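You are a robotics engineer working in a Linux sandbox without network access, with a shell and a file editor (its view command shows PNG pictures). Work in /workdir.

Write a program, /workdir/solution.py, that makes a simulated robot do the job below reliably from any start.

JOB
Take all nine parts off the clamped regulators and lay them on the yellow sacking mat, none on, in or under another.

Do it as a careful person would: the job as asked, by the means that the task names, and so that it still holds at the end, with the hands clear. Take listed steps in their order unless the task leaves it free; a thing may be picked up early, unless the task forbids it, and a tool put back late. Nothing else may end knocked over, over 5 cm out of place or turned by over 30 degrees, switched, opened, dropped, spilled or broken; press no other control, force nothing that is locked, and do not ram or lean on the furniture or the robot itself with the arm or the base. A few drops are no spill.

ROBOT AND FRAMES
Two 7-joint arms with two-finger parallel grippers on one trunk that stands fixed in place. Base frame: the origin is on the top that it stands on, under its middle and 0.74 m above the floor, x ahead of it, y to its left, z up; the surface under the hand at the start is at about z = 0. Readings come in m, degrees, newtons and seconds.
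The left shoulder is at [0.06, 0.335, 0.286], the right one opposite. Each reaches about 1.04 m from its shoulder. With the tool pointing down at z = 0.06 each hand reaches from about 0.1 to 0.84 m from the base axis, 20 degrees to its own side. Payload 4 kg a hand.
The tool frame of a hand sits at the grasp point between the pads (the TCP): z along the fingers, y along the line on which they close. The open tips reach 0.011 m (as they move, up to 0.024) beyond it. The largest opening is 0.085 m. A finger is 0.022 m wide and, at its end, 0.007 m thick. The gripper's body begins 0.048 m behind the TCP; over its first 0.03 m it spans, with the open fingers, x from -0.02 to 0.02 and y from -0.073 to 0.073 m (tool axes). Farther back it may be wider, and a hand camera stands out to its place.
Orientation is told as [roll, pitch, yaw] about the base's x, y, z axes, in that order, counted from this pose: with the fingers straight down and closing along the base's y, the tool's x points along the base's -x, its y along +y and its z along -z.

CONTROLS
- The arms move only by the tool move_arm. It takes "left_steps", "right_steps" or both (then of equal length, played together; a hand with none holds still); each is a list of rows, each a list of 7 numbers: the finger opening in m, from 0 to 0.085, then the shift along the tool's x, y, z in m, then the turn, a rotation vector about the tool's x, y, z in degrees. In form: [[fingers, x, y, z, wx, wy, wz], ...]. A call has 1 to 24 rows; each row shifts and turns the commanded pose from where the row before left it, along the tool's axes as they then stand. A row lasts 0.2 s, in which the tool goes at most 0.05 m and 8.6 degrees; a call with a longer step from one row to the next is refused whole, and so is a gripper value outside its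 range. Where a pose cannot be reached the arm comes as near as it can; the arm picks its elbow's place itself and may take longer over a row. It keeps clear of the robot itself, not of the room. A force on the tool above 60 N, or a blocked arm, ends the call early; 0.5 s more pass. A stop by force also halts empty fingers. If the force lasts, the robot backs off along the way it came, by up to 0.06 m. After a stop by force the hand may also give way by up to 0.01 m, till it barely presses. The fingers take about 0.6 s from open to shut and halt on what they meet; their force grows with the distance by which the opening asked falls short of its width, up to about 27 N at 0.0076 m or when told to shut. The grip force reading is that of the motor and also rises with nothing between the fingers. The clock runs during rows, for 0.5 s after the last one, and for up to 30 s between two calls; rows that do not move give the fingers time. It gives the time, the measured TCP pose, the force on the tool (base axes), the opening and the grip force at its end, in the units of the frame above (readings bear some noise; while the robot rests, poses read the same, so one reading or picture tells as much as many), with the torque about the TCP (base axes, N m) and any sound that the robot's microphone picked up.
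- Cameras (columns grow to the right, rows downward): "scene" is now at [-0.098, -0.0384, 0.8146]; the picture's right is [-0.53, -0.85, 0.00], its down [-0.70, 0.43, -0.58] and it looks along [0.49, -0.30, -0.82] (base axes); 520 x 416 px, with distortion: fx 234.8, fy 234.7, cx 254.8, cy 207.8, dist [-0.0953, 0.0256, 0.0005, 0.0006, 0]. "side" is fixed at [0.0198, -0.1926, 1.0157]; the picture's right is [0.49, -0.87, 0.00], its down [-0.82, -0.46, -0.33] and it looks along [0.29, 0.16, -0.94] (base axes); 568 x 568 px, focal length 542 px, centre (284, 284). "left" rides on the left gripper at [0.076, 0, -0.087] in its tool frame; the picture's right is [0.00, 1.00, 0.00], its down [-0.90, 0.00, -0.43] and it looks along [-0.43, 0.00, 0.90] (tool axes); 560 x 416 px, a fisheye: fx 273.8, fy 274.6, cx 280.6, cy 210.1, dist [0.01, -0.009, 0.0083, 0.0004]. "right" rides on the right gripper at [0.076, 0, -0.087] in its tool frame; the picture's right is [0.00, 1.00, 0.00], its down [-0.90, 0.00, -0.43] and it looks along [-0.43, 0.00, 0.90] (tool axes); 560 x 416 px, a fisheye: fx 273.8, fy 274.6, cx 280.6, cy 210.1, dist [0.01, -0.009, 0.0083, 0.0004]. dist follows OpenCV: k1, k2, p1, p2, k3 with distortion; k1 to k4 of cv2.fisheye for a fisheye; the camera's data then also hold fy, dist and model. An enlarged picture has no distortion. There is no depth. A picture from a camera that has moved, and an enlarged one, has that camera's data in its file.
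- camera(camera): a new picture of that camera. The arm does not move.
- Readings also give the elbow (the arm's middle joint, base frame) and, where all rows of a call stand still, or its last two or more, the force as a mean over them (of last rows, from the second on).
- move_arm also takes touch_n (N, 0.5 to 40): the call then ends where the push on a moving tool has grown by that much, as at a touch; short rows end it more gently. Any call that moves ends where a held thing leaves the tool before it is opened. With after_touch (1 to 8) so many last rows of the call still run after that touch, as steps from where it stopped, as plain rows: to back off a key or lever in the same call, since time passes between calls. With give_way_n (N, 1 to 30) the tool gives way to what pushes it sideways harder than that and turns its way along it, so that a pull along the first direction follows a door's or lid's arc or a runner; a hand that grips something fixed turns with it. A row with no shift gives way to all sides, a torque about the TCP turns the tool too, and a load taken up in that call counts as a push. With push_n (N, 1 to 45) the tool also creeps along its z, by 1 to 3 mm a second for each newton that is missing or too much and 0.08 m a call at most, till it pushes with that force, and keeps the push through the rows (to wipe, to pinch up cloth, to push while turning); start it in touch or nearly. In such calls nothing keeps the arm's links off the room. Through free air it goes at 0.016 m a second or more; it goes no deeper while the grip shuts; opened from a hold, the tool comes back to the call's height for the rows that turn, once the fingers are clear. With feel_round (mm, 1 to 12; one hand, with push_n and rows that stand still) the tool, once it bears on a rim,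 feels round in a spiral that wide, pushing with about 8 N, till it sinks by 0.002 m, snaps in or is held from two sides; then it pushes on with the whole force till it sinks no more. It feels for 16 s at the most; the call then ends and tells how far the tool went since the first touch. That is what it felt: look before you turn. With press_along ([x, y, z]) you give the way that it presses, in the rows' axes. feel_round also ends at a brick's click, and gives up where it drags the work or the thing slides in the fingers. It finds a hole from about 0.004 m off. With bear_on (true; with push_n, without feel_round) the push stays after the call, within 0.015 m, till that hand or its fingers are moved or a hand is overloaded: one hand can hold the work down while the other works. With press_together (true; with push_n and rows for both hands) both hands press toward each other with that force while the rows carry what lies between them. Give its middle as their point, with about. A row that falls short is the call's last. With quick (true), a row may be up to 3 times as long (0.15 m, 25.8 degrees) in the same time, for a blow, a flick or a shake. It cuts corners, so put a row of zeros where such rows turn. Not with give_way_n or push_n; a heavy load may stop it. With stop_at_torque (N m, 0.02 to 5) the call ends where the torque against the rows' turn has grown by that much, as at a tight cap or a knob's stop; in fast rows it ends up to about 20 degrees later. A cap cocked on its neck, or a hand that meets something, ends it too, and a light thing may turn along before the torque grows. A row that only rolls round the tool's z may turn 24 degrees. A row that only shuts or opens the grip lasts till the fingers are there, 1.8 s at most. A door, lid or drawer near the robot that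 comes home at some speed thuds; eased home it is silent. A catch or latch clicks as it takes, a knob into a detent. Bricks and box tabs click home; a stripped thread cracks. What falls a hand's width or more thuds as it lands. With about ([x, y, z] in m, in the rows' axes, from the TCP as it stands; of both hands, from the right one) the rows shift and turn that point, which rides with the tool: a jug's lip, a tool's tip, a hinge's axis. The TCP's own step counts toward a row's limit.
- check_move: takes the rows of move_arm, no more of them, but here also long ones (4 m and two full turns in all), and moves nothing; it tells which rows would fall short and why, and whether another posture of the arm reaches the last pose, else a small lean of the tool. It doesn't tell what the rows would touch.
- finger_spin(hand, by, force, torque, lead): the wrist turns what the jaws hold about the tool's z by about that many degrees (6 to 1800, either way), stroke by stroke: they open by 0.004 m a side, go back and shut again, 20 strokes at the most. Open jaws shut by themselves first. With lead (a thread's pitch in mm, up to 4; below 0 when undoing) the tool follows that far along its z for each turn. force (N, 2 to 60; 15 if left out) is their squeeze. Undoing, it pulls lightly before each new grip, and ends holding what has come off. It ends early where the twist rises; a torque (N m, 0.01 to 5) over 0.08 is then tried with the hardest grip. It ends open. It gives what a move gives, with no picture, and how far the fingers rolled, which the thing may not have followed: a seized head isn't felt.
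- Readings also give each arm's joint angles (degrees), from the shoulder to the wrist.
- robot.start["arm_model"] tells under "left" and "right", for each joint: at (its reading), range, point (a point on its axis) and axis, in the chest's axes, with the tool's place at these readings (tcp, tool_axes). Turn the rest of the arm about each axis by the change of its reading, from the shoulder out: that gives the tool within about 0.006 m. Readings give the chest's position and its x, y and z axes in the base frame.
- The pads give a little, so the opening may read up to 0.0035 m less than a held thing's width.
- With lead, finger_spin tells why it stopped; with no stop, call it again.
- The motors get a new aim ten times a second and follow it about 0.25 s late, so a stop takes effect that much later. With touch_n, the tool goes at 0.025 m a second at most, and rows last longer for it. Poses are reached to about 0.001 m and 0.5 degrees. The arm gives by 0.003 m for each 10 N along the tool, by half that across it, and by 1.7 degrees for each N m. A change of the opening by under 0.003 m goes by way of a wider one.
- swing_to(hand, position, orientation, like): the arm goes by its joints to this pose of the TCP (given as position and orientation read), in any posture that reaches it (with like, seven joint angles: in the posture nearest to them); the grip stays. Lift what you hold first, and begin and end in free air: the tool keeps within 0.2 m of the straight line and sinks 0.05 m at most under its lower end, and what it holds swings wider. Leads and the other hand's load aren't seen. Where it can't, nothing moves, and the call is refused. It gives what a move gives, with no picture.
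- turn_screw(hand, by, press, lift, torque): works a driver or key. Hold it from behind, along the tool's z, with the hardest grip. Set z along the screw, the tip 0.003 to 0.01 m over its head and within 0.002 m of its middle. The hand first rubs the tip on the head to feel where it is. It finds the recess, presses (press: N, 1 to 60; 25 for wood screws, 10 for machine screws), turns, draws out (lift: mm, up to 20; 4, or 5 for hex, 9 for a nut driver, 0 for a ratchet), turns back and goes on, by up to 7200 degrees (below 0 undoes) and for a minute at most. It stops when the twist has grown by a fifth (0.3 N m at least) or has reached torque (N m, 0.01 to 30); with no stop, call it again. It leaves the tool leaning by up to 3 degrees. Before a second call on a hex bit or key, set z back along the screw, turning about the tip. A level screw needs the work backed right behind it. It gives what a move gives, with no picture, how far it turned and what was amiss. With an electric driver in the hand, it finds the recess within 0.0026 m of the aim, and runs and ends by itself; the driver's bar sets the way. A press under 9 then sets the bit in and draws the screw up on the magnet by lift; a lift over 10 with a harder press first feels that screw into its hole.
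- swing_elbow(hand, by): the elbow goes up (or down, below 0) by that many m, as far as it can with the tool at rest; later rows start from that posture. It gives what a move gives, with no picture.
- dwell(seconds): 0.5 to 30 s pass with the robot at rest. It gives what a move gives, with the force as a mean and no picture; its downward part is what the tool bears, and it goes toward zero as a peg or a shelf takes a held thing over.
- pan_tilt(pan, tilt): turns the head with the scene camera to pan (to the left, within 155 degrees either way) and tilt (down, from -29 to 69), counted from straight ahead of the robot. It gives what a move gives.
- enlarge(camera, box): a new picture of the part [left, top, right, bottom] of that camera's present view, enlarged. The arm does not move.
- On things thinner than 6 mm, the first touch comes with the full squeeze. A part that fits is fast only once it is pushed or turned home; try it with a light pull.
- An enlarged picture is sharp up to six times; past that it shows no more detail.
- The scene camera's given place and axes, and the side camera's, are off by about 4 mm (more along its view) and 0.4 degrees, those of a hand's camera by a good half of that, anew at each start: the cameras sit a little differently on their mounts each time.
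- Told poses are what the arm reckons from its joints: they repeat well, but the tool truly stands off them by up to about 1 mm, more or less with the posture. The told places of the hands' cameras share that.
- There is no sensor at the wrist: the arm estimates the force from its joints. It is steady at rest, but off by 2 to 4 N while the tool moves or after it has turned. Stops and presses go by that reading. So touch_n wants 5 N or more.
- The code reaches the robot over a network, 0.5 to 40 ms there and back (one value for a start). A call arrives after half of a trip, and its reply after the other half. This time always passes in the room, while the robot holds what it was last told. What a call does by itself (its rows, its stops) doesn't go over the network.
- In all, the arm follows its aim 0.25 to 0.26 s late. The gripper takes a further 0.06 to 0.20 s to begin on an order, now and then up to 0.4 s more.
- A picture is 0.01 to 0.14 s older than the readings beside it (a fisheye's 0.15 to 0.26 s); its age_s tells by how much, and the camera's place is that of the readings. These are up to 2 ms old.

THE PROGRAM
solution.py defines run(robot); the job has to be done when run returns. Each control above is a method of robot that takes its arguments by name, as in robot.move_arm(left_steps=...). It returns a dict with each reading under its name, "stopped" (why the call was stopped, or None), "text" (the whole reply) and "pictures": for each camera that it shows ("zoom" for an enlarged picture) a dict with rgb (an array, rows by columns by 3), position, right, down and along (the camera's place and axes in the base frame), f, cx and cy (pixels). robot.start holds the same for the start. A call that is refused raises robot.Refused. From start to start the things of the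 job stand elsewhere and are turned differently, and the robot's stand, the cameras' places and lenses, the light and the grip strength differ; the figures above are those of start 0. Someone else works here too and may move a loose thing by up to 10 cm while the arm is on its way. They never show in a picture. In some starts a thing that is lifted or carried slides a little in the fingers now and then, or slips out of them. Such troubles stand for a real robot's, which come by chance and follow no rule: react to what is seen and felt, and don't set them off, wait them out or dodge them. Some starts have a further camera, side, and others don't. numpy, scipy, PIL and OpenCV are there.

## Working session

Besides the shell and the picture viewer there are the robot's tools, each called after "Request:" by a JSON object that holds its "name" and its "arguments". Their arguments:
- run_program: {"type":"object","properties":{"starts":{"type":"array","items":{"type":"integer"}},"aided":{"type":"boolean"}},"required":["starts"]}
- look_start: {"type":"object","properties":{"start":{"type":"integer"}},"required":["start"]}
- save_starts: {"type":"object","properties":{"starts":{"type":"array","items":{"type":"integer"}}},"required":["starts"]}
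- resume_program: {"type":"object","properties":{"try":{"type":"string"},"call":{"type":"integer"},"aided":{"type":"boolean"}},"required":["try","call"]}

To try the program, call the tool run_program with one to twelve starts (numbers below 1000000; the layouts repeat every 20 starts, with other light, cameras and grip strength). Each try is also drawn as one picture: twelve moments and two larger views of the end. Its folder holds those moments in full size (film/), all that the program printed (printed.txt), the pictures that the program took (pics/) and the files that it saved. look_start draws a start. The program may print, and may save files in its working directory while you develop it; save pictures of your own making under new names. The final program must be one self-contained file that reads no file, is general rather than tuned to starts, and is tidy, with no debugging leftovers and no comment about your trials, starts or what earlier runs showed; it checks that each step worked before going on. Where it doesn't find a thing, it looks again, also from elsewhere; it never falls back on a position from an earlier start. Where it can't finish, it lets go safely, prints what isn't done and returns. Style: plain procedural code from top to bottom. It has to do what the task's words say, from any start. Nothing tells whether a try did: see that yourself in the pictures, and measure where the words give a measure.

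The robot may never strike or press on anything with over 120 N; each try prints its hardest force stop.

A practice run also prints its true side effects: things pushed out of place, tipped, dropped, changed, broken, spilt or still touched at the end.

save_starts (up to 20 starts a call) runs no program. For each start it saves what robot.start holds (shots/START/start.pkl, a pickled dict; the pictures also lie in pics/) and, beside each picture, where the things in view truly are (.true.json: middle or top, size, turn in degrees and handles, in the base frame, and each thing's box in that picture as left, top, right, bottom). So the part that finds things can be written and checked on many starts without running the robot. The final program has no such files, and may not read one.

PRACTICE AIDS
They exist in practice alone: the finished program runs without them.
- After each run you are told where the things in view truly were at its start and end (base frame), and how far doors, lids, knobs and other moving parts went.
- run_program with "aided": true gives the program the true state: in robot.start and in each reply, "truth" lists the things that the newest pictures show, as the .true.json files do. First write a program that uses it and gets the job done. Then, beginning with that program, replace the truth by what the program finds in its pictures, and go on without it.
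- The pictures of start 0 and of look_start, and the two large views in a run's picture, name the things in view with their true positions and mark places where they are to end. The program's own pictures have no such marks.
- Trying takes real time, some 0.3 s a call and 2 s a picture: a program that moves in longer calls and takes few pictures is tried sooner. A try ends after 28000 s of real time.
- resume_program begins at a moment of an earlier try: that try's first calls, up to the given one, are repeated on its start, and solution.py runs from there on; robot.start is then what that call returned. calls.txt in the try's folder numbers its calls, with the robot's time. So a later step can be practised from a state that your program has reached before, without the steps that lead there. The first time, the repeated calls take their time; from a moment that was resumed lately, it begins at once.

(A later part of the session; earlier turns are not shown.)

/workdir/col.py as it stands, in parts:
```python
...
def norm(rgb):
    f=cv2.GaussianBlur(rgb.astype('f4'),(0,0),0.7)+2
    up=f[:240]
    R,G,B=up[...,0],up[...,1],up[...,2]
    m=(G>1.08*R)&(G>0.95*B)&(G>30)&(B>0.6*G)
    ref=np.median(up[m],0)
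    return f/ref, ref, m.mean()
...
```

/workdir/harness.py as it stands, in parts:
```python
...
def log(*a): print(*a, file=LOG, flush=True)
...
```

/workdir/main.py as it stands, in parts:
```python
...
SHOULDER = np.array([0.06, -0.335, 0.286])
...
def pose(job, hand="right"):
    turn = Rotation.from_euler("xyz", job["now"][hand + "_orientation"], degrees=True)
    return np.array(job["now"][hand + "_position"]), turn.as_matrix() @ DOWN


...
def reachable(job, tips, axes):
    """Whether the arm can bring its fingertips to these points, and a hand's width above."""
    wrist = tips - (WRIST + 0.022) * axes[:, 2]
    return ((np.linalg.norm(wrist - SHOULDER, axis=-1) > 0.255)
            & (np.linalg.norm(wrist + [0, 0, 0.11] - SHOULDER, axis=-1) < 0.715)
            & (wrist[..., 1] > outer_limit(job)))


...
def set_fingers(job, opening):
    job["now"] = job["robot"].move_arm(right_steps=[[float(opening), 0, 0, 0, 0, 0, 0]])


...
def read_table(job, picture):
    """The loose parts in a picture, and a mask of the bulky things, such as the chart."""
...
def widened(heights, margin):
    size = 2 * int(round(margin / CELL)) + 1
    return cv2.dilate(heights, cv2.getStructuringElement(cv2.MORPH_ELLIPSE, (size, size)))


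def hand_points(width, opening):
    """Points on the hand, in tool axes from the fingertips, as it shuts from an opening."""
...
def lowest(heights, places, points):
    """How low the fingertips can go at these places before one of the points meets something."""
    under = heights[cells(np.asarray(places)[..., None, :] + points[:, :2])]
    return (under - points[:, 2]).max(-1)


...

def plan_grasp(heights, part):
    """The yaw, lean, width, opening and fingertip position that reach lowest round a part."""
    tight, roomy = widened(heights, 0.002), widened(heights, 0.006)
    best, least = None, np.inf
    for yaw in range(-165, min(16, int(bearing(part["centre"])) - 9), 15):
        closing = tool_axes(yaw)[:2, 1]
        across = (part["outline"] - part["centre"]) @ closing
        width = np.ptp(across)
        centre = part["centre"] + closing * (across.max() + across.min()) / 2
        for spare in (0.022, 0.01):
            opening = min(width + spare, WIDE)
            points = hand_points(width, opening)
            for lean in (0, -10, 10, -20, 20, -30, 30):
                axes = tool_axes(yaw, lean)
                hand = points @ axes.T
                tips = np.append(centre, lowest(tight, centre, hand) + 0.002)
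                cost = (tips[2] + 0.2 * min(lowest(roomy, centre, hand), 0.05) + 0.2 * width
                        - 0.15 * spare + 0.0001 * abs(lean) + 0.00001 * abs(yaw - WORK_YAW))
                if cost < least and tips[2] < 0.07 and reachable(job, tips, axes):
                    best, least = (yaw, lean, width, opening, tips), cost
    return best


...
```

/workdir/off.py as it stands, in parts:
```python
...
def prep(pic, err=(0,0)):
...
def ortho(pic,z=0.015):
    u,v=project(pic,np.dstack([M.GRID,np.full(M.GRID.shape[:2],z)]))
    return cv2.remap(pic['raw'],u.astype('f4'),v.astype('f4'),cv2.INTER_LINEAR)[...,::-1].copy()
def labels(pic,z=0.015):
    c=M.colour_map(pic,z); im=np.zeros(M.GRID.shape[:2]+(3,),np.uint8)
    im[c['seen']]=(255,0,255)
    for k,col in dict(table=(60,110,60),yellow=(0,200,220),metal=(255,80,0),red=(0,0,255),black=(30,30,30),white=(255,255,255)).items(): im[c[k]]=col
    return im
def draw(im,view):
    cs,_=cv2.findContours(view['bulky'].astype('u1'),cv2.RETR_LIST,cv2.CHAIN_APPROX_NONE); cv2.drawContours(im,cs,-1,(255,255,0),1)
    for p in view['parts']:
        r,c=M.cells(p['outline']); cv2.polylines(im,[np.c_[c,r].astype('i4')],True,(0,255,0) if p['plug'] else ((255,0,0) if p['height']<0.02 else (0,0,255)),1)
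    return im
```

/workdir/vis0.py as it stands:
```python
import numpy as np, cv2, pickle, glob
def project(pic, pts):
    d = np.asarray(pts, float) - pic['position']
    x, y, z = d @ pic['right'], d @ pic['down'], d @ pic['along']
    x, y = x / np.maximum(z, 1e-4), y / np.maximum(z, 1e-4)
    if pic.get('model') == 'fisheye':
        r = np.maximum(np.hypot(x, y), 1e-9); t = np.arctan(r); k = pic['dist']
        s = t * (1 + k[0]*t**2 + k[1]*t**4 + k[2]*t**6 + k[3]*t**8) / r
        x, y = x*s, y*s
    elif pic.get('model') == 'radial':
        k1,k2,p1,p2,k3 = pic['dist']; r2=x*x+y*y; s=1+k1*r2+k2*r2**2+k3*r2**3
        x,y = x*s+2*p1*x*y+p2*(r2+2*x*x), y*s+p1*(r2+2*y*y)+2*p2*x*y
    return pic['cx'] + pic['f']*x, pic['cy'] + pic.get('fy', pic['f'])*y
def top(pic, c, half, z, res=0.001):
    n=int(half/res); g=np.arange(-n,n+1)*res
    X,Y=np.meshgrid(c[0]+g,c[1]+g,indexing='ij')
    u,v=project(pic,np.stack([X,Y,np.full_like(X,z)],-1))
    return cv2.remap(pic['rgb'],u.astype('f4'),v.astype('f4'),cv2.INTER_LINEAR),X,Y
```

View /workdir/tmp/a.png

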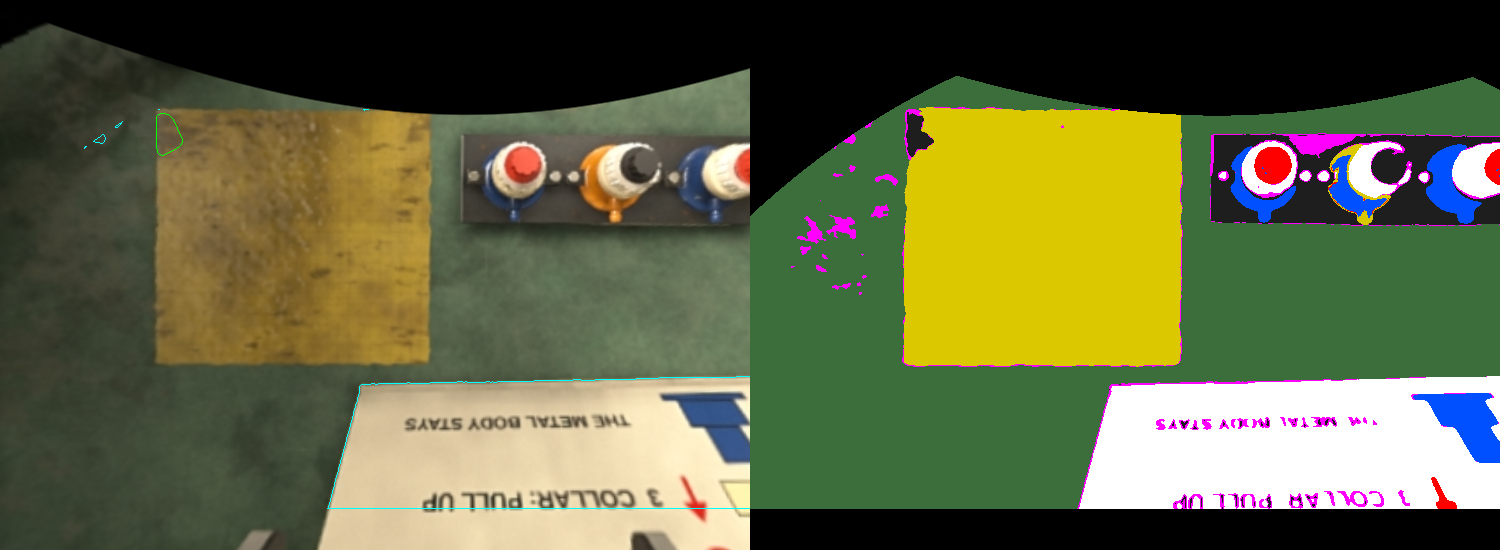

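```bash
cd /workdir && cat > drops.py <<'E'

# ================= practice only: drop or mislay parts to exercise the recovery =================
DROP = dict(leg=None, rng=None, p=0.45, mislay=0.2, n=0)
_move, _lay, _fetch_ = move, lay_on_mat, fetch
def fetch(job, *a, **k):
    DROP['in_fetch'] = True
    try: return _fetch_(job, *a, **k)
    finally: DROP['in_fetch'] = False
def lay_on_mat(job, slots, *a, **k):
    if DROP['rng'] is None: DROP['rng'] = np.random.default_rng(int(job['robot'].start['pictures']['right']['rgb'].sum()))
    rng = DROP['rng']; DROP['leg'] = None; u = rng.random()
    if not DROP.get('in_fetch'):
        if u < DROP['p']: DROP['leg'] = int(rng.choice([0, 0, 0, 0, 1, 2])); DROP['f'] = rng.random() ** 1.5
        elif u < DROP['p'] + DROP['mislay']:
            heights = a[0]
            for _ in range(50):
                an = rng.random() * 2 * np.pi; s = slots[0][0] + rng.uniform(0.04, 0.1) * np.array([np.cos(an), np.sin(an)])
                if s[1] > SHOULDER[1] - 0.13 and lowest(widened(np.where(heights > 0.06, heights, 0), 0.01), s, hand_points(0.048, 0.06) @ slots[0][1].T) < 0.001 and reachable(job, np.append(s, 0), slots[0][1]):
                    slots = [(s, slots[0][1])]; log('!! mislay', s.round(3)); DROP['n'] += 1; break
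    try: return _lay(job, slots, *a, **k)
    finally: DROP['leg'] = None
def move(job, position, axes, opening, step=0.04, hand='right', **options):
    here, facing = pose(job)
    if DROP['leg'] is not None and not options and np.linalg.norm((np.asarray(position) - here)[:2]) > 0.02:
        if DROP['leg'] == 0:
            DROP['leg'] = None; DROP['n'] += 1; STAT['drops'] = DROP['n']
            part = here + (position - here) * DROP['f']
            width = job['now']['right_opening']; d = (position - here) / np.linalg.norm(position - here)
            n = 1 + int(np.linalg.norm(part - here) / step); rest = min(max(np.linalg.norm(position - part), 0.003), 0.075)
            rows = [[0.0, *(facing.T @ (part - here) / n).tolist(), 0, 0, 0]] * n + [[width + 0.008, *(facing.T @ d * rest / 3).tolist(), 0, 0, 0]] * 3
            log('!! drop at', part.round(3), 'width', width)
            job['now'] = job['robot'].move_arm(right_steps=rows)
            set_fingers(job, 0)
            return False
        DROP['leg'] -= 1
    return _move(job, position, axes, opening, step, hand, **options)
E
cat main.py harness.py drops.py > solution.py
```

```text
(no output)
```

Request:
{"name": "run_program", "arguments": {"starts": [1,3,4,8,12,16], "aided": true}}

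```text
start 1: the program crashed; ended at 104 s after 78 calls; force stops 0; side effects: none; picture: runs/012_start1/film.png
truly, at the start (base frame, m): yellow sacking mat top [0.335, -0.21, 0.0], turned -90.0 degrees; cream neck collar middle [0.275, 0.213, 0.053], turned -90.0 degrees; cream neck collar middle [0.275, 0.115, 0.053], turned -90.0 degrees; cream neck collar middle [0.275, 0.017, 0.053], turned -90.0 degrees; white lock ring middle [0.275, 0.213, 0.069], turned -90.0 degrees; white lock ring middle [0.275, 0.115, 0.069], turned -90.0 degrees; white lock ring middle [0.275, 0.017, 0.069], turned -90.0 degrees; red dust plug middle [0.275, 0.213, 0.083], turned -90.0 degrees; black dust plug middle [0.275, 0.115, 0.083], turned -90.0 degrees; red dust plug middle [0.275, 0.017, 0.083], turned -90.0 degrees; stripping chart middle [0.572, 0.044, 0.132], turned -101.0 degrees; clamped regulators middle [0.275, 0.115, 0.04], turned -90.0 degrees
truly, at the end (base frame, m): yellow sacking mat top [0.335, -0.21, 0.0], turned -90.0 degrees; cream neck collar middle [0.275, 0.213, 0.053], turned -90.0 degrees; cream neck collar middle [0.275, 0.115, 0.053], turned -90.0 degrees; cream neck collar middle [0.275, 0.017, 0.053], turned -90.0 degrees; white lock ring middle [0.275, 0.213, 0.069], turned -90.0 degrees; white lock ring middle [0.275, 0.115, 0.069], turned -90.0 degrees; white lock ring middle [0.275, 0.017, 0.069], turned -90.0 degrees; red dust plug middle [0.275, 0.213, 0.083], turned -90.0 degrees; black dust plug middle [0.353, 0.087, 0.015], turned -177.0 degrees; red dust plug middle [0.433, -0.319, 0.015], turned -90.0 degrees; stripping chart middle [0.572, 0.044, 0.132], turned -101.0 degrees; clamped regulators middle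 [0.275, 0.115, 0.04], turned -90.0 degrees
A dust plug slipped from the fingers.
{'elbow': -0.3239, 'calls': 78, 'force': 7.717512552629895, 'warn': 1, 'swing_elbow': 1, 'drops': 1, 'search': 1} time 103.6
Traceback (most recent call last):
  File "solution.py", line 782, in run
    try: _run(spy)
         ~~~~^^^^^
  File "solution.py", line 719, in run
    view, laid = put_in_order(job)
                 ~~~~~~~~~~~~^^^^^
  File "solution.py", line 767, in g
    out = f(*a, **k)
  File "solution.py", line 693, in put_in_order
    fetch(job, stray, view)
    ~~~~~^^^^^^^^^^^^^^^^^^
  File "solution.py", line 791, in fetch
    try: return _fetch_(job, *a, **k)
                ~~~~~~~^^^^^^^^^^^^^^
  File "solution.py", line 767, in g
    out = f(*a, **k)
  File "solution.py", line 633, in fetch
    grasp = plan_grasp(height_map(job, view["bulky"], others), part)
  File "solution.py", line 767, in g
    out = f(*a, **k)
  File "solution.py", line 495, in plan_grasp
    if cost < least and tips[2] < 0.07 and reachable(job, tips, axes):
                                                     ^^^
NameError: name 'job' is not defined

start 3: the program crashed; ended at 67 s after 52 calls; force stops 0; side effects: none; picture: runs/012_start3/film.png
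truly, at the start (base frame, m): yellow sacking mat top [0.285, -0.21, 0.0], turned -90.0 degrees; cream neck collar middle [0.225, 0.213, 0.053], turned -90.0 degrees; cream neck collar middle [0.225, 0.115, 0.053], turned -90.0 degrees; cream neck collar middle [0.225, 0.017, 0.053], turned -90.0 degrees; white lock ring middle [0.225, 0.213, 0.069], turned -90.0 degrees; white lock ring middle [0.225, 0.115, 0.069], turned -90.0 degrees; white lock ring middle [0.225, 0.017, 0.069], turned -90.0 degrees; red dust plug middle [0.225, 0.213, 0.083], turned -90.0 degrees; black dust plug middle [0.225, 0.115, 0.083], turned -90.0 degrees; red dust plug middle [0.225, 0.017, 0.083], turned -90.0 degrees; stripping chart middle [0.52, 0.041, 0.132], turned -80.0 degrees; clamped regulators middle [0.225, 0.115, 0.04], turned -90.0 degrees
truly, at the end (base frame, m): yellow sacking mat top [0.285, -0.21, 0.0], turned -90.0 degrees; cream neck collar middle [0.225, 0.213, 0.053], turned -90.0 degrees; cream neck collar middle [0.225, 0.115, 0.053], turned -90.0 degrees; cream neck collar middle [0.225, 0.017, 0.053], turned -90.0 degrees; white lock ring middle [0.225, 0.213, 0.069], turned -90.0 degrees; white lock ring middle [0.225, 0.115, 0.069], turned -90.0 degrees; white lock ring middle [0.225, 0.017, 0.069], turned -90.0 degrees; red dust plug middle [0.225, 0.213, 0.083], turned -90.0 degrees; black dust plug middle [0.225, 0.115, 0.083], turned -90.0 degrees; red dust plug middle [0.335, -0.356, 0.015], turned -90.0 degrees
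{'elbow': -0.3581, 'calls': 52, 'force': 6.2425956140054435, 'warn': 1, 'swing_elbow': 1} time 67.1
Traceback (most recent call last):
  File "solution.py", line 782, in run
    try: _run(spy)
         ~~~~^^^^^
  File "solution.py", line 719, in run
    view, laid = put_in_order(job)
                 ~~~~~~~~~~~~^^^^^
  File "solution.py", line 767, in g
    out = f(*a, **k)
  File "solution.py", line 693, in put_in_order
    fetch(job, stray, view)
    ~~~~~^^^^^^^^^^^^^^^^^^
  File "solution.py", line 791, in fetch
    try: return _fetch_(job, *a, **k)
                ~~~~~~~^^^^^^^^^^^^^^
  File "solution.py", line 767, in g
    out = f(*a, **k)
  File "solution.py", line 633, in fetch
    grasp = plan_grasp(height_map(job, view["bulky"], others), part)
  File "solution.py", line 767, in g
    out = f(*a, **k)
  File "solution.py", line 495, in plan_grasp
    if cost < least and tips[2] < 0.07 and reachable(job, tips, axes):
                                                     ^^^
NameError: name 'job' is not defined

start 4: the program crashed; ended at 375 s after 146 calls; force stops 0; side effects: none; picture: runs/012_start4/film.png
truly, at the start (base frame, m): yellow sacking mat top [0.285, -0.16, 0.0], turned -90.0 degrees; cream neck collar middle [0.225, 0.263, 0.053], turned -90.0 degrees; cream neck collar middle [0.225, 0.165, 0.053], turned -90.0 degrees; cream neck collar middle [0.225, 0.067, 0.053], turned -90.0 degrees; white lock ring middle [0.225, 0.263, 0.069], turned -90.0 degrees; white lock ring middle [0.225, 0.165, 0.069], turned -90.0 degrees; white lock ring middle [0.225, 0.067, 0.069], turned -90.0 degrees; red dust plug middle [0.225, 0.263, 0.083], turned -90.0 degrees; black dust plug middle [0.225, 0.165, 0.083], turned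 -90.0 degrees; red dust plug middle [0.225, 0.067, 0.083], turned -90.0 degrees; stripping chart middle [0.518, 0.09, 0.132], turned -94.0 degrees; clamped regulators middle [0.225, 0.165, 0.04], turned -90.0 degrees
truly, at the end (base frame, m): yellow sacking mat top [0.285, -0.16, 0.0], turned -90.0 degrees; cream neck collar middle [0.225, 0.263, 0.053], turned -90.0 degrees; cream neck collar middle [0.225, 0.165, 0.053], turned -90.0 degrees; cream neck collar middle [0.225, 0.067, 0.053], turned -90.0 degrees; white lock ring middle [0.225, 0.263, 0.069], turned -90.0 degrees; white lock ring middle [0.293, 0.166, 0.008], turned -101.0 degrees; white lock ring middle [0.26, -0.116, 0.008], turned 30.0 degrees; red dust plug middle [0.381, -0.217, 0.015], turned -90.0 degrees; black dust plug middle [0.321, -0.268, 0.015], turned -90.0 degrees; red dust plug middle [0.37, -0.269, 0.015], turned -90.0 degrees; stripping chart middle [0.518, 0.09, 0.132], turned -94.0 degrees; clamped regulators middle [0.225, 0.165, 0.04], turned -90.0 degrees
A lock ring slipped from the fingers.
A lock ring slipped from the fingers.
{'elbow': -0.345, 'calls': 146, 'force': 5.003998401278721, 'warn': 5, 'swing_elbow': 5, 'drops': 2, 'search': 1} time 374.9
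Traceback (most recent call last):
  File "solution.py", line 782, in run
    try: _run(spy)
         ~~~~^^^^^
  File "solution.py", line 719, in run
    view, laid = put_in_order(job)
                 ~~~~~~~~~~~~^^^^^
  File "solution.py", line 767, in g
    out = f(*a, **k)
  File "solution.py", line 693, in put_in_order
    fetch(job, stray, view)
    ~~~~~^^^^^^^^^^^^^^^^^^
  File "solution.py", line 791, in fetch
    try: return _fetch_(job, *a, **k)
                ~~~~~~~^^^^^^^^^^^^^^
  File "solution.py", line 767, in g
    out = f(*a, **k)
  File "solution.py", line 633, in fetch
    grasp = plan_grasp(height_map(job, view["bulky"], others), part)
  File "solution.py", line 767, in g
    out = f(*a, **k)
  File "solution.py", line 495, in plan_grasp
    if cost < least and tips[2] < 0.07 and reachable(job, tips, axes):
                                                     ^^^
NameError: name 'job' is not defined

start 8: the program crashed; ended at 386 s after 150 calls; force stops 0; side effects: none; picture: runs/012_start8/film.png
truly, at the start (base frame, m): yellow sacking mat top [0.285, -0.26, 0.0], turned -90.0 degrees; cream neck collar middle [0.225, 0.163, 0.053], turned -90.0 degrees; cream neck collar middle [0.225, 0.065, 0.053], turned -90.0 degrees; cream neck collar middle [0.225, -0.033, 0.053], turned -90.0 degrees; white lock ring middle [0.225, 0.163, 0.069], turned -90.0 degrees; white lock ring middle [0.225, 0.065, 0.069], turned -90.0 degrees; white lock ring middle [0.225, -0.033, 0.069], turned -90.0 degrees; red dust plug middle [0.225, 0.163, 0.083], turned -90.0 degrees; black dust plug middle [0.225, 0.065, 0.083], turned -90.0 degrees; red dust plug middle [0.225, -0.033, 0.083], turned -90.0 degrees; stripping chart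 middle [0.542, -0.029, 0.132], turned -89.0 degrees; clamped regulators middle [0.225, 0.065, 0.04], turned -90.0 degrees
truly, at the end (base frame, m): yellow sacking mat top [0.285, -0.26, 0.0], turned -90.0 degrees; cream neck collar middle [0.225, 0.163, 0.053], turned -90.0 degrees; cream neck collar middle [0.225, 0.065, 0.053], turned -90.0 degrees; cream neck collar middle [0.225, -0.033, 0.053], turned -90.0 degrees; white lock ring middle [0.225, 0.163, 0.069], turned -90.0 degrees; white lock ring middle [0.298, 0.066, 0.008], turned -93.0 degrees; white lock ring middle [0.371, -0.314, 0.008], turned -91.0 degrees; red dust plug middle [0.335, -0.366, 0.015], turned -90.0 degrees; black dust plug middle [0.379, -0.365, 0.015], turned -90.0 degrees; red dust plug middle [0.249, -0.16, 0.015], turned 55.0 degrees; stripping chart middle [0.542, -0.029, 0.132], turned -89.0 degrees; clamped regulators middle [0.225, 0.065, 0.04], turned -90.0 degrees
A dust plug slipped from the fingers.
A lock ring slipped from the fingers.
{'elbow': -0.4001, 'calls': 150, 'force': 14.955935276671935, 'warn': 8, 'swing_elbow': 8, 'drops': 2, 'search': 1} time 386.1
Traceback (most recent call last):
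  File "solution.py", line 782, in run
    try: _run(spy)
         ~~~~^^^^^
  File "solution.py", line 719, in run
    view, laid = put_in_order(job)
                 ~~~~~~~~~~~~^^^^^
  File "solution.py", line 767, in g
    out = f(*a, **k)
  File "solution.py", line 693, in put_in_order
    fetch(job, stray, view)
    ~~~~~^^^^^^^^^^^^^^^^^^
  File "solution.py", line 791, in fetch
    try: return _fetch_(job, *a, **k)
                ~~~~~~~^^^^^^^^^^^^^^
  File "solution.py", line 767, in g
    out = f(*a, **k)
  File "solution.py", line 633, in fetch
    grasp = plan_grasp(height_map(job, view["bulky"], others), part)
  File "solution.py", line 767, in g
    out = f(*a, **k)
  File "solution.py", line 495, in plan_grasp
    if cost < least and tips[2] < 0.07 and reachable(job, tips, axes):
                                                     ^^^
NameError: name 'job' is not defined

start 12: the program crashed; ended at 100 s after 71 calls; force stops 0; side effects: none; picture: runs/012_start12/film.png
truly, at the start (base frame, m): yellow sacking mat top [0.285, -0.21, 0.0], turned -90.0 degrees; cream neck collar middle [0.225, 0.213, 0.053], turned -90.0 degrees; cream neck collar middle [0.225, 0.115, 0.053], turned -90.0 degrees; cream neck collar middle [0.225, 0.017, 0.053], turned -90.0 degrees; white lock ring middle [0.225, 0.213, 0.069], turned -90.0 degrees; white lock ring middle [0.225, 0.115, 0.069], turned -90.0 degrees; white lock ring middle [0.225, 0.017, 0.069], turned -90.0 degrees; red dust plug middle [0.225, 0.213, 0.083], turned -90.0 degrees; black dust plug middle [0.225, 0.115, 0.083], turned -90.0 degrees; red dust plug middle [0.225, 0.017, 0.083], turned -90.0 degrees; stripping chart middle [0.523, 0.069, 0.132], turned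 -97.0 degrees; clamped regulators middle [0.225, 0.115, 0.04], turned -90.0 degrees
truly, at the end (base frame, m): yellow sacking mat top [0.285, -0.21, 0.0], turned -90.0 degrees; cream neck collar middle [0.225, 0.213, 0.053], turned -90.0 degrees; cream neck collar middle [0.225, 0.115, 0.053], turned -90.0 degrees; cream neck collar middle [0.225, 0.017, 0.053], turned -90.0 degrees; white lock ring middle [0.225, 0.213, 0.069], turned -90.0 degrees; white lock ring middle [0.225, 0.115, 0.069], turned -90.0 degrees; white lock ring middle [0.225, 0.017, 0.069], turned -90.0 degrees; red dust plug middle [0.225, 0.213, 0.083], turned -90.0 degrees; black dust plug middle [0.413, -0.297, 0.015], turned -90.0 degrees; red dust plug middle [0.378, -0.317, 0.015], turned -90.0 degrees; stripping chart middle [0.523, 0.069, 0.132], turned -97.0 degrees
{'elbow': -0.368, 'calls': 71, 'force': 5.721013896155121} time 100.5
Traceback (most recent call last):
  File "solution.py", line 782, in run
    try: _run(spy)
         ~~~~^^^^^
  File "solution.py", line 719, in run
    view, laid = put_in_order(job)
                 ~~~~~~~~~~~~^^^^^
  File "solution.py", line 767, in g
    out = f(*a, **k)
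  File "solution.py", line 693, in put_in_order
    fetch(job, stray, view)
    ~~~~~^^^^^^^^^^^^^^^^^^
  File "solution.py", line 791, in fetch
    try: return _fetch_(job, *a, **k)
                ~~~~~~~^^^^^^^^^^^^^^
  File "solution.py", line 767, in g
    out = f(*a, **k)
  File "solution.py", line 633, in fetch
    grasp = plan_grasp(height_map(job, view["bulky"], others), part)
  File "solution.py", line 767, in g
    out = f(*a, **k)
  File "solution.py", line 495, in plan_grasp
    if cost < least and tips[2] < 0.07 and reachable(job, tips, axes):
                                                     ^^^
NameError: name 'job' is not defined

start 16: the program crashed; ended at 441 s after 189 calls; force stops 0; side effects: none; picture: runs/012_start16/film.png
truly, at the start (base frame, m): yellow sacking mat top [0.335, -0.31, 0.0], turned -90.0 degrees; cream neck collar middle [0.275, 0.113, 0.053], turned -90.0 degrees; cream neck collar middle [0.275, 0.015, 0.053], turned -90.0 degrees; cream neck collar middle [0.275, -0.083, 0.053], turned -90.0 degrees; white lock ring middle [0.275, 0.113, 0.069], turned -90.0 degrees; white lock ring middle [0.275, 0.015, 0.069], turned -90.0 degrees; white lock ring middle [0.275, -0.083, 0.069], turned -90.0 degrees; red dust plug middle [0.275, 0.113, 0.083], turned -90.0 degrees; black dust plug middle [0.275, 0.015, 0.083], turned -90.0 degrees; red dust plug middle [0.275, -0.083, 0.083], turned -90.0 degrees; clamped regulators middle [0.275, 0.015, 0.04], turned -90.0 degrees; stripping chart middle [0.596, -0.078, 0.132], turned -90.0 degrees
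truly, at the end (base frame, m): yellow sacking mat top [0.335, -0.31, 0.0], turned -90.0 degrees; cream neck collar middle [0.275, 0.113, 0.053], turned -90.0 degrees; cream neck collar middle [0.275, 0.015, 0.053], turned -90.0 degrees; cream neck collar middle [0.275, -0.083, 0.053], turned -90.0 degrees; white lock ring middle [0.275, 0.113, 0.069], turned -90.0 degrees; white lock ring middle [0.392, 0.039, 0.008], turned 26.0 degrees; white lock ring middle [0.363, -0.332, 0.008], turned -91.0 degrees; red dust plug middle [0.35, -0.401, 0.015], turned -90.0 degrees; black dust plug middle [0.392, -0.401, 0.015], turned -90.0 degrees; red dust plug middle [0.439, -0.411, 0.014], turned -40.0 degrees; stripping chart middle [0.596, -0.078, 0.132], turned -90.0 degrees; clamped regulators middle [0.275, 0.015, 0.04], turned -90.0 degrees
A dust plug slipped from the fingers.
A lock ring slipped from the fingers.
{'elbow': -0.4749, 'calls': 189, 'force': 4.589117562233506, 'warn': 7, 'swing_elbow': 7, 'swing_to': 1, 'drops': 3, 'search': 4, 'fetch': 3} time 441.1
Traceback (most recent call last):
  File "solution.py", line 782, in run
    try: _run(spy)
         ~~~~^^^^^
  File "solution.py", line 719, in run
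    view, laid = put_in_order(job)
                 ~~~~~~~~~~~~^^^^^
  File "solution.py", line 767, in g
    out = f(*a, **k)
  File "solution.py", line 693, in put_in_order
    fetch(job, stray, view)
    ~~~~~^^^^^^^^^^^^^^^^^^
  File "solution.py", line 791, in fetch
    try: return _fetch_(job, *a, **k)
                ~~~~~~~^^^^^^^^^^^^^^
  File "solution.py", line 767, in g
    out = f(*a, **k)
  File "solution.py", line 633, in fetch
    grasp = plan_grasp(height_map(job, view["bulky"], others), part)
  File "solution.py", line 767, in g
    out = f(*a, **k)
  File "solution.py", line 495, in plan_grasp
    if cost < least and tips[2] < 0.07 and reachable(job, tips, axes):
                                                     ^^^
NameError: name 'job' is not defined
```

```bash
cd /workdir && sed -i 's/def plan_grasp(heights, part):/def plan_grasp(job, heights, part):/; s/grasp = plan_grasp(height_map(job, view\["bulky"\], others), part)/grasp = plan_grasp(job, height_map(job, view["bulky"], others), part)/' main.py && cat > lint.py <<'E'
import symtable,builtins,sys,ast
src=open('main.py').read(); top=symtable.symtable(src,'main.py','exec')
G={s.get_name() for s in top.get_symbols() if s.is_assigned() or s.is_imported() or s.is_namespace()}
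used=set()
def walk(t):
    for s in t.get_symbols():
        if s.is_global() and s.is_referenced():
            used.add(s.get_name())
            if s.get_name() not in G and not hasattr(builtins,s.get_name()): print('undefined',t.get_name(),s.get_name())
        if t.get_type()=='function' and s.is_local() and not s.is_referenced() and s.get_name() not in '_.0' and not any(s.get_name() in [x.get_name() for x in c.get_symbols()] for c in t.get_children()): print('unused',t.get_name(),s.get_name())
    for c in t.get_children(): walk(c)
walk(top); print('unused globals',G-used-{'run'})
tree=ast.parse(src); F={n.name:n for n in tree.body if isinstance(n,ast.FunctionDef)}
for n in ast.walk(tree):
    if isinstance(n,ast.Call) and isinstance(n.func,ast.Name) and n.func.id in F and not any(isinstance(a,ast.Starred) for a in n.args):
        a=F[n.func.id].args; k=len(n.args)+sum(kw.arg in [x.arg for x in a.args] for kw in n.keywords)
        if not len(a.args)-len(a.defaults)<=k<=len(a.args): print('args',n.func.id,n.lineno)
for i,l in enumerate(src.split('\n'),1):
    if len(l)>100: print('long',i)
E
python lint.py; grep -v "^    " runs/012_start16/log.txt | cut -c1-230 | tail -62
```

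```text
unused blobs least_area
unused blobs labels
unused blobs stats
unused covered eye
unused covered shape
unused globals set()
long 432
<< take_off None
>> put_in_order []
<< read_table [([0.4386, -0.4152], 0.016, 'P'), ([0.394, -0.404], 0.014, 'P')]
<< put_in_order 2
>> take_off [{'place': [0.2758, 0.1123]}, {'name': 'dust plug', 'radius': 0.016}]
<< free_slots [[[0.35, -0.402], '[..]'], [[0.43, -0.366], '[..]'], [[0.378, -0.358], '[..]']]
<< grip_on_regulator True
<< loosen True
<< plan_route [[0.3658, 0.1121, 0.113], [0.3658, -0.1557, 0.033], [0.35, -0.402, 0.033]]
<< lay_on_mat True
<< take_off None
>> put_in_order []
<< read_table [([0.3495, -0.4025], 0.017, 'P'), ([0.4393, -0.4139], 0.017, 'P'), ([0.3929, -0.4034], 0.014, 'P')]
<< put_in_order 3
>> take_off [{'place': [0.2758, -0.0837]}, {'name': 'lock ring', 'radius': 0.0205}]
<< free_slots [[[0.426, -0.354], '[..]'], [[0.31, -0.366], '[..]'], [[0.374, -0.342], '[..]']]
<< grip_on_regulator True
<< loosen True
!! mislay [ 0.362 -0.331]
<< plan_route [[0.3658, -0.0822, 0.098], [0.3658, -0.1557, 0.018], [0.3625, -0.3311, 0.018]]
<< lay_on_mat True
<< take_off None
>> put_in_order []
<< read_table [([0.349, -0.4029], 0.018, 'P'), ([0.4385, -0.4152], 0.016, 'P'), ([0.3933, -0.4041], 0.015, 'P'), ([0.363, -0.333], 0.021, 'H')]
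<< put_in_order 4
>> take_off [{'place': [0.2755, 0.0145]}, {'name': 'lock ring', 'radius': 0.0205}]
<< free_slots [[[0.426, -0.354], '[..]'], [[0.31, -0.366], '[..]'], [[0.426, -0.302], '[..]']]
<< grip_on_regulator True
<< loosen True
<< plan_route [[0.3658, 0.0148, 0.098], [0.3658, -0.1557, 0.018], [0.426, -0.354, 0.018]]
!! drop at [0.308 0.015 0.12 ] width 0.0408
<< lay_on_mat False
<< grip_on_regulator False
<< take_off None
>> put_in_order []
<< read_table [([0.35, -0.402], 0.018, 'P'), ([0.4391, -0.4146], 0.016, 'P'), ([0.3931, -0.4038], 0.015, 'P'), ([0.363, -0.3329], 0.021, 'H'), ([0.3931, 0.0374], 0.024, 'H')]
>> search [[]]
<< read_table [([0.349, -0.409], 0.023, 'P'), ([0.4385, -0.4235], 0.026, 'P'), ([0.3977, 0.544], 0.033, 'P'), ([0.392, -0.4105], 0.018, 'P'), ([0.392, 0.0368], 0.021, 'H'), ([0.3605, -0.335], 0.024, 'H')]
<< search {'centre': [0.3977, 0.544], 'radius': 0.0329, 'height': 0.032, 'plug': True}
>> fetch [{'centre': [0.3977, 0.544], 'radius': 0.0329, 'height': 0.032, 'plug': True}]
<< read_table [([0.308, 0.55], 0.099, 'P'), ([0.3909, 0.0361], 0.021, 'H')]
<< fetch None
<< read_table [([0.3491, -0.4032], 0.017, 'P'), ([0.4395, -0.4148], 0.016, 'P'), ([0.3928, -0.4042], 0.014, 'P'), ([0.3627, -0.3331], 0.021, 'H'), ([0.393, 0.0365], 0.024, 'H')]
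>> search [[[0.3977, 0.544]]]
<< read_table [([0.348, -0.4095], 0.022, 'P'), ([0.4385, -0.4235], 0.025, 'P'), ([0.3992, 0.544], 0.031, 'P'), ([0.3925, -0.4105], 0.019, 'P'), ([0.3921, 0.0368], 0.021, 'H'), ([0.3601, -0.3357], 0.024, 'H')]
<< search {'centre': [0.3992, 0.544], 'radius': 0.0315, 'height': 0.032, 'plug': True}
>> fetch [{'centre': [0.3992, 0.544], 'radius': 0.0315, 'height': 0.032, 'plug': True}]
<< read_table [([0.3085, 0.55], 0.098, 'P'), ([0.3907, 0.0358], 0.021, 'H')]
<< fetch None
<< read_table [([0.3485, -0.403], 0.018, 'P'), ([0.4392, -0.4144], 0.017, 'P'), ([0.3925, -0.404], 0.014, 'P'), ([0.3625, -0.3328], 0.021, 'H'), ([0.393, 0.037], 0.024, 'H')]
>> search [[[0.3977, 0.544], [0.3992, 0.544]]]
<< read_table [([0.3485, -0.4095], 0.022, 'P'), ([0.438, -0.424], 0.026, 'P'), ([0.3993, 0.543], 0.031, 'P'), ([0.392, -0.4105], 0.019, 'P'), ([0.3916, 0.0367], 0.021, 'H'), ([0.3602, -0.3353], 0.024, 'H')]
<< search {'centre': [0.3993, 0.543], 'radius': 0.0306, 'height': 0.032, 'plug': True}
>> fetch [{'centre': [0.3993, 0.543], 'radius': 0.0306, 'height': 0.032, 'plug': True}]
<< read_table [([0.3095, 0.55], 0.097, 'P'), ([0.3907, 0.0356], 0.021, 'H')]
<< fetch None
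<< read_table [([0.349, -0.403], 0.018, 'P'), ([0.4394, -0.4146], 0.017, 'P'), ([0.3933, -0.4038], 0.014, 'P'), ([0.3629, -0.333], 0.021, 'H'), ([0.3931, 0.0369], 0.024, 'H')]
>> search [[[0.3977, 0.544], [0.3992, 0.544], [0.3993, 0.543]]]
<< read_table [([0.348, -0.4095], 0.022, 'P'), ([0.439, -0.4235], 0.025, 'P'), ([0.403, 0.5445], 0.029, 'P'), ([0.392, -0.411], 0.019, 'P'), ([0.3921, 0.0366], 0.021, 'H'), ([0.3601, -0.3357], 0.024, 'H')]
<< search {'centre': [0.3921, 0.0366], 'radius': 0.0206, 'height': 0.017, 'plug': False}
>> fetch [{'centre': [0.3921, 0.0366], 'radius': 0.0206, 'height': 0.017, 'plug': False}]
<< read_table [([0.435, -0.4225], 0.024, 'P'), ([0.482, 0.545], 0.026, 'P'), ([0.3923, 0.0375], 0.021, 'H'), ([0.3599, -0.3351], 0.024, 'H')]
```

```bash
cd /workdir && cat > shw.py <<'E'
# shw.py run idx... : raw picture + ortho + labels (whole map) for picture calls
from off import *
d=sys.argv[1]; P=pickle.load(open(f'runs/{d}/pics.pkl','rb')); ims=[]
print([e[0] for e in P])
for c in sys.argv[2:]:
    c=int(c); e=P[c] if c<0 else min(P,key=lambda e:abs(e[0]-c))
    pic=prep(e[1]); pic['position']=e[3]; job={'regulators':e[4][0],'mat':e[4][1],'marks':[]}
    view=M.read_table(job,pic)
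    print(e[0],[(p['centre'].round(3).tolist(),round(p['radius'],3),p['plug'],p['height']) for p in view['parts']])
    a,b=draw(ortho(pic),view),draw(labels(pic),view)
    h=416; w=int(a.shape[1]*h/a.shape[0])
    ims.append(np.hstack([pic['raw'][...,::-1],cv2.resize(a,(w,h),interpolation=cv2.INTER_AREA),cv2.resize(b,(w,h),interpolation=cv2.INTER_AREA)]))
cv2.imwrite('tmp/a.png',np.vstack(ims))
E
python shw.py 012_start16 -3 -4 -1
```

```text
[9, 12, 15, 18, 22, 27, 32, 35, 59, 77, 97, 119, 146, 150, 153, 158, 162, 165, 170, 174, 177, 182, 186, 189]
182 [([0.349, -0.403], 0.018, True, 0.032), ([0.439, -0.415], 0.017, True, 0.032), ([0.393, -0.404], 0.014, True, 0.032), ([0.363, -0.333], 0.021, False, 0.017), ([0.393, 0.037], 0.024, False, 0.017)]
177 [([0.309, 0.55], 0.097, True, 0.032), ([0.391, 0.036], 0.021, False, 0.017)]
189 [([0.435, -0.423], 0.024, True, 0.032), ([0.482, 0.545], 0.026, True, 0.032), ([0.392, 0.038], 0.021, False, 0.017), ([0.36, -0.335], 0.024, False, 0.017)]
```

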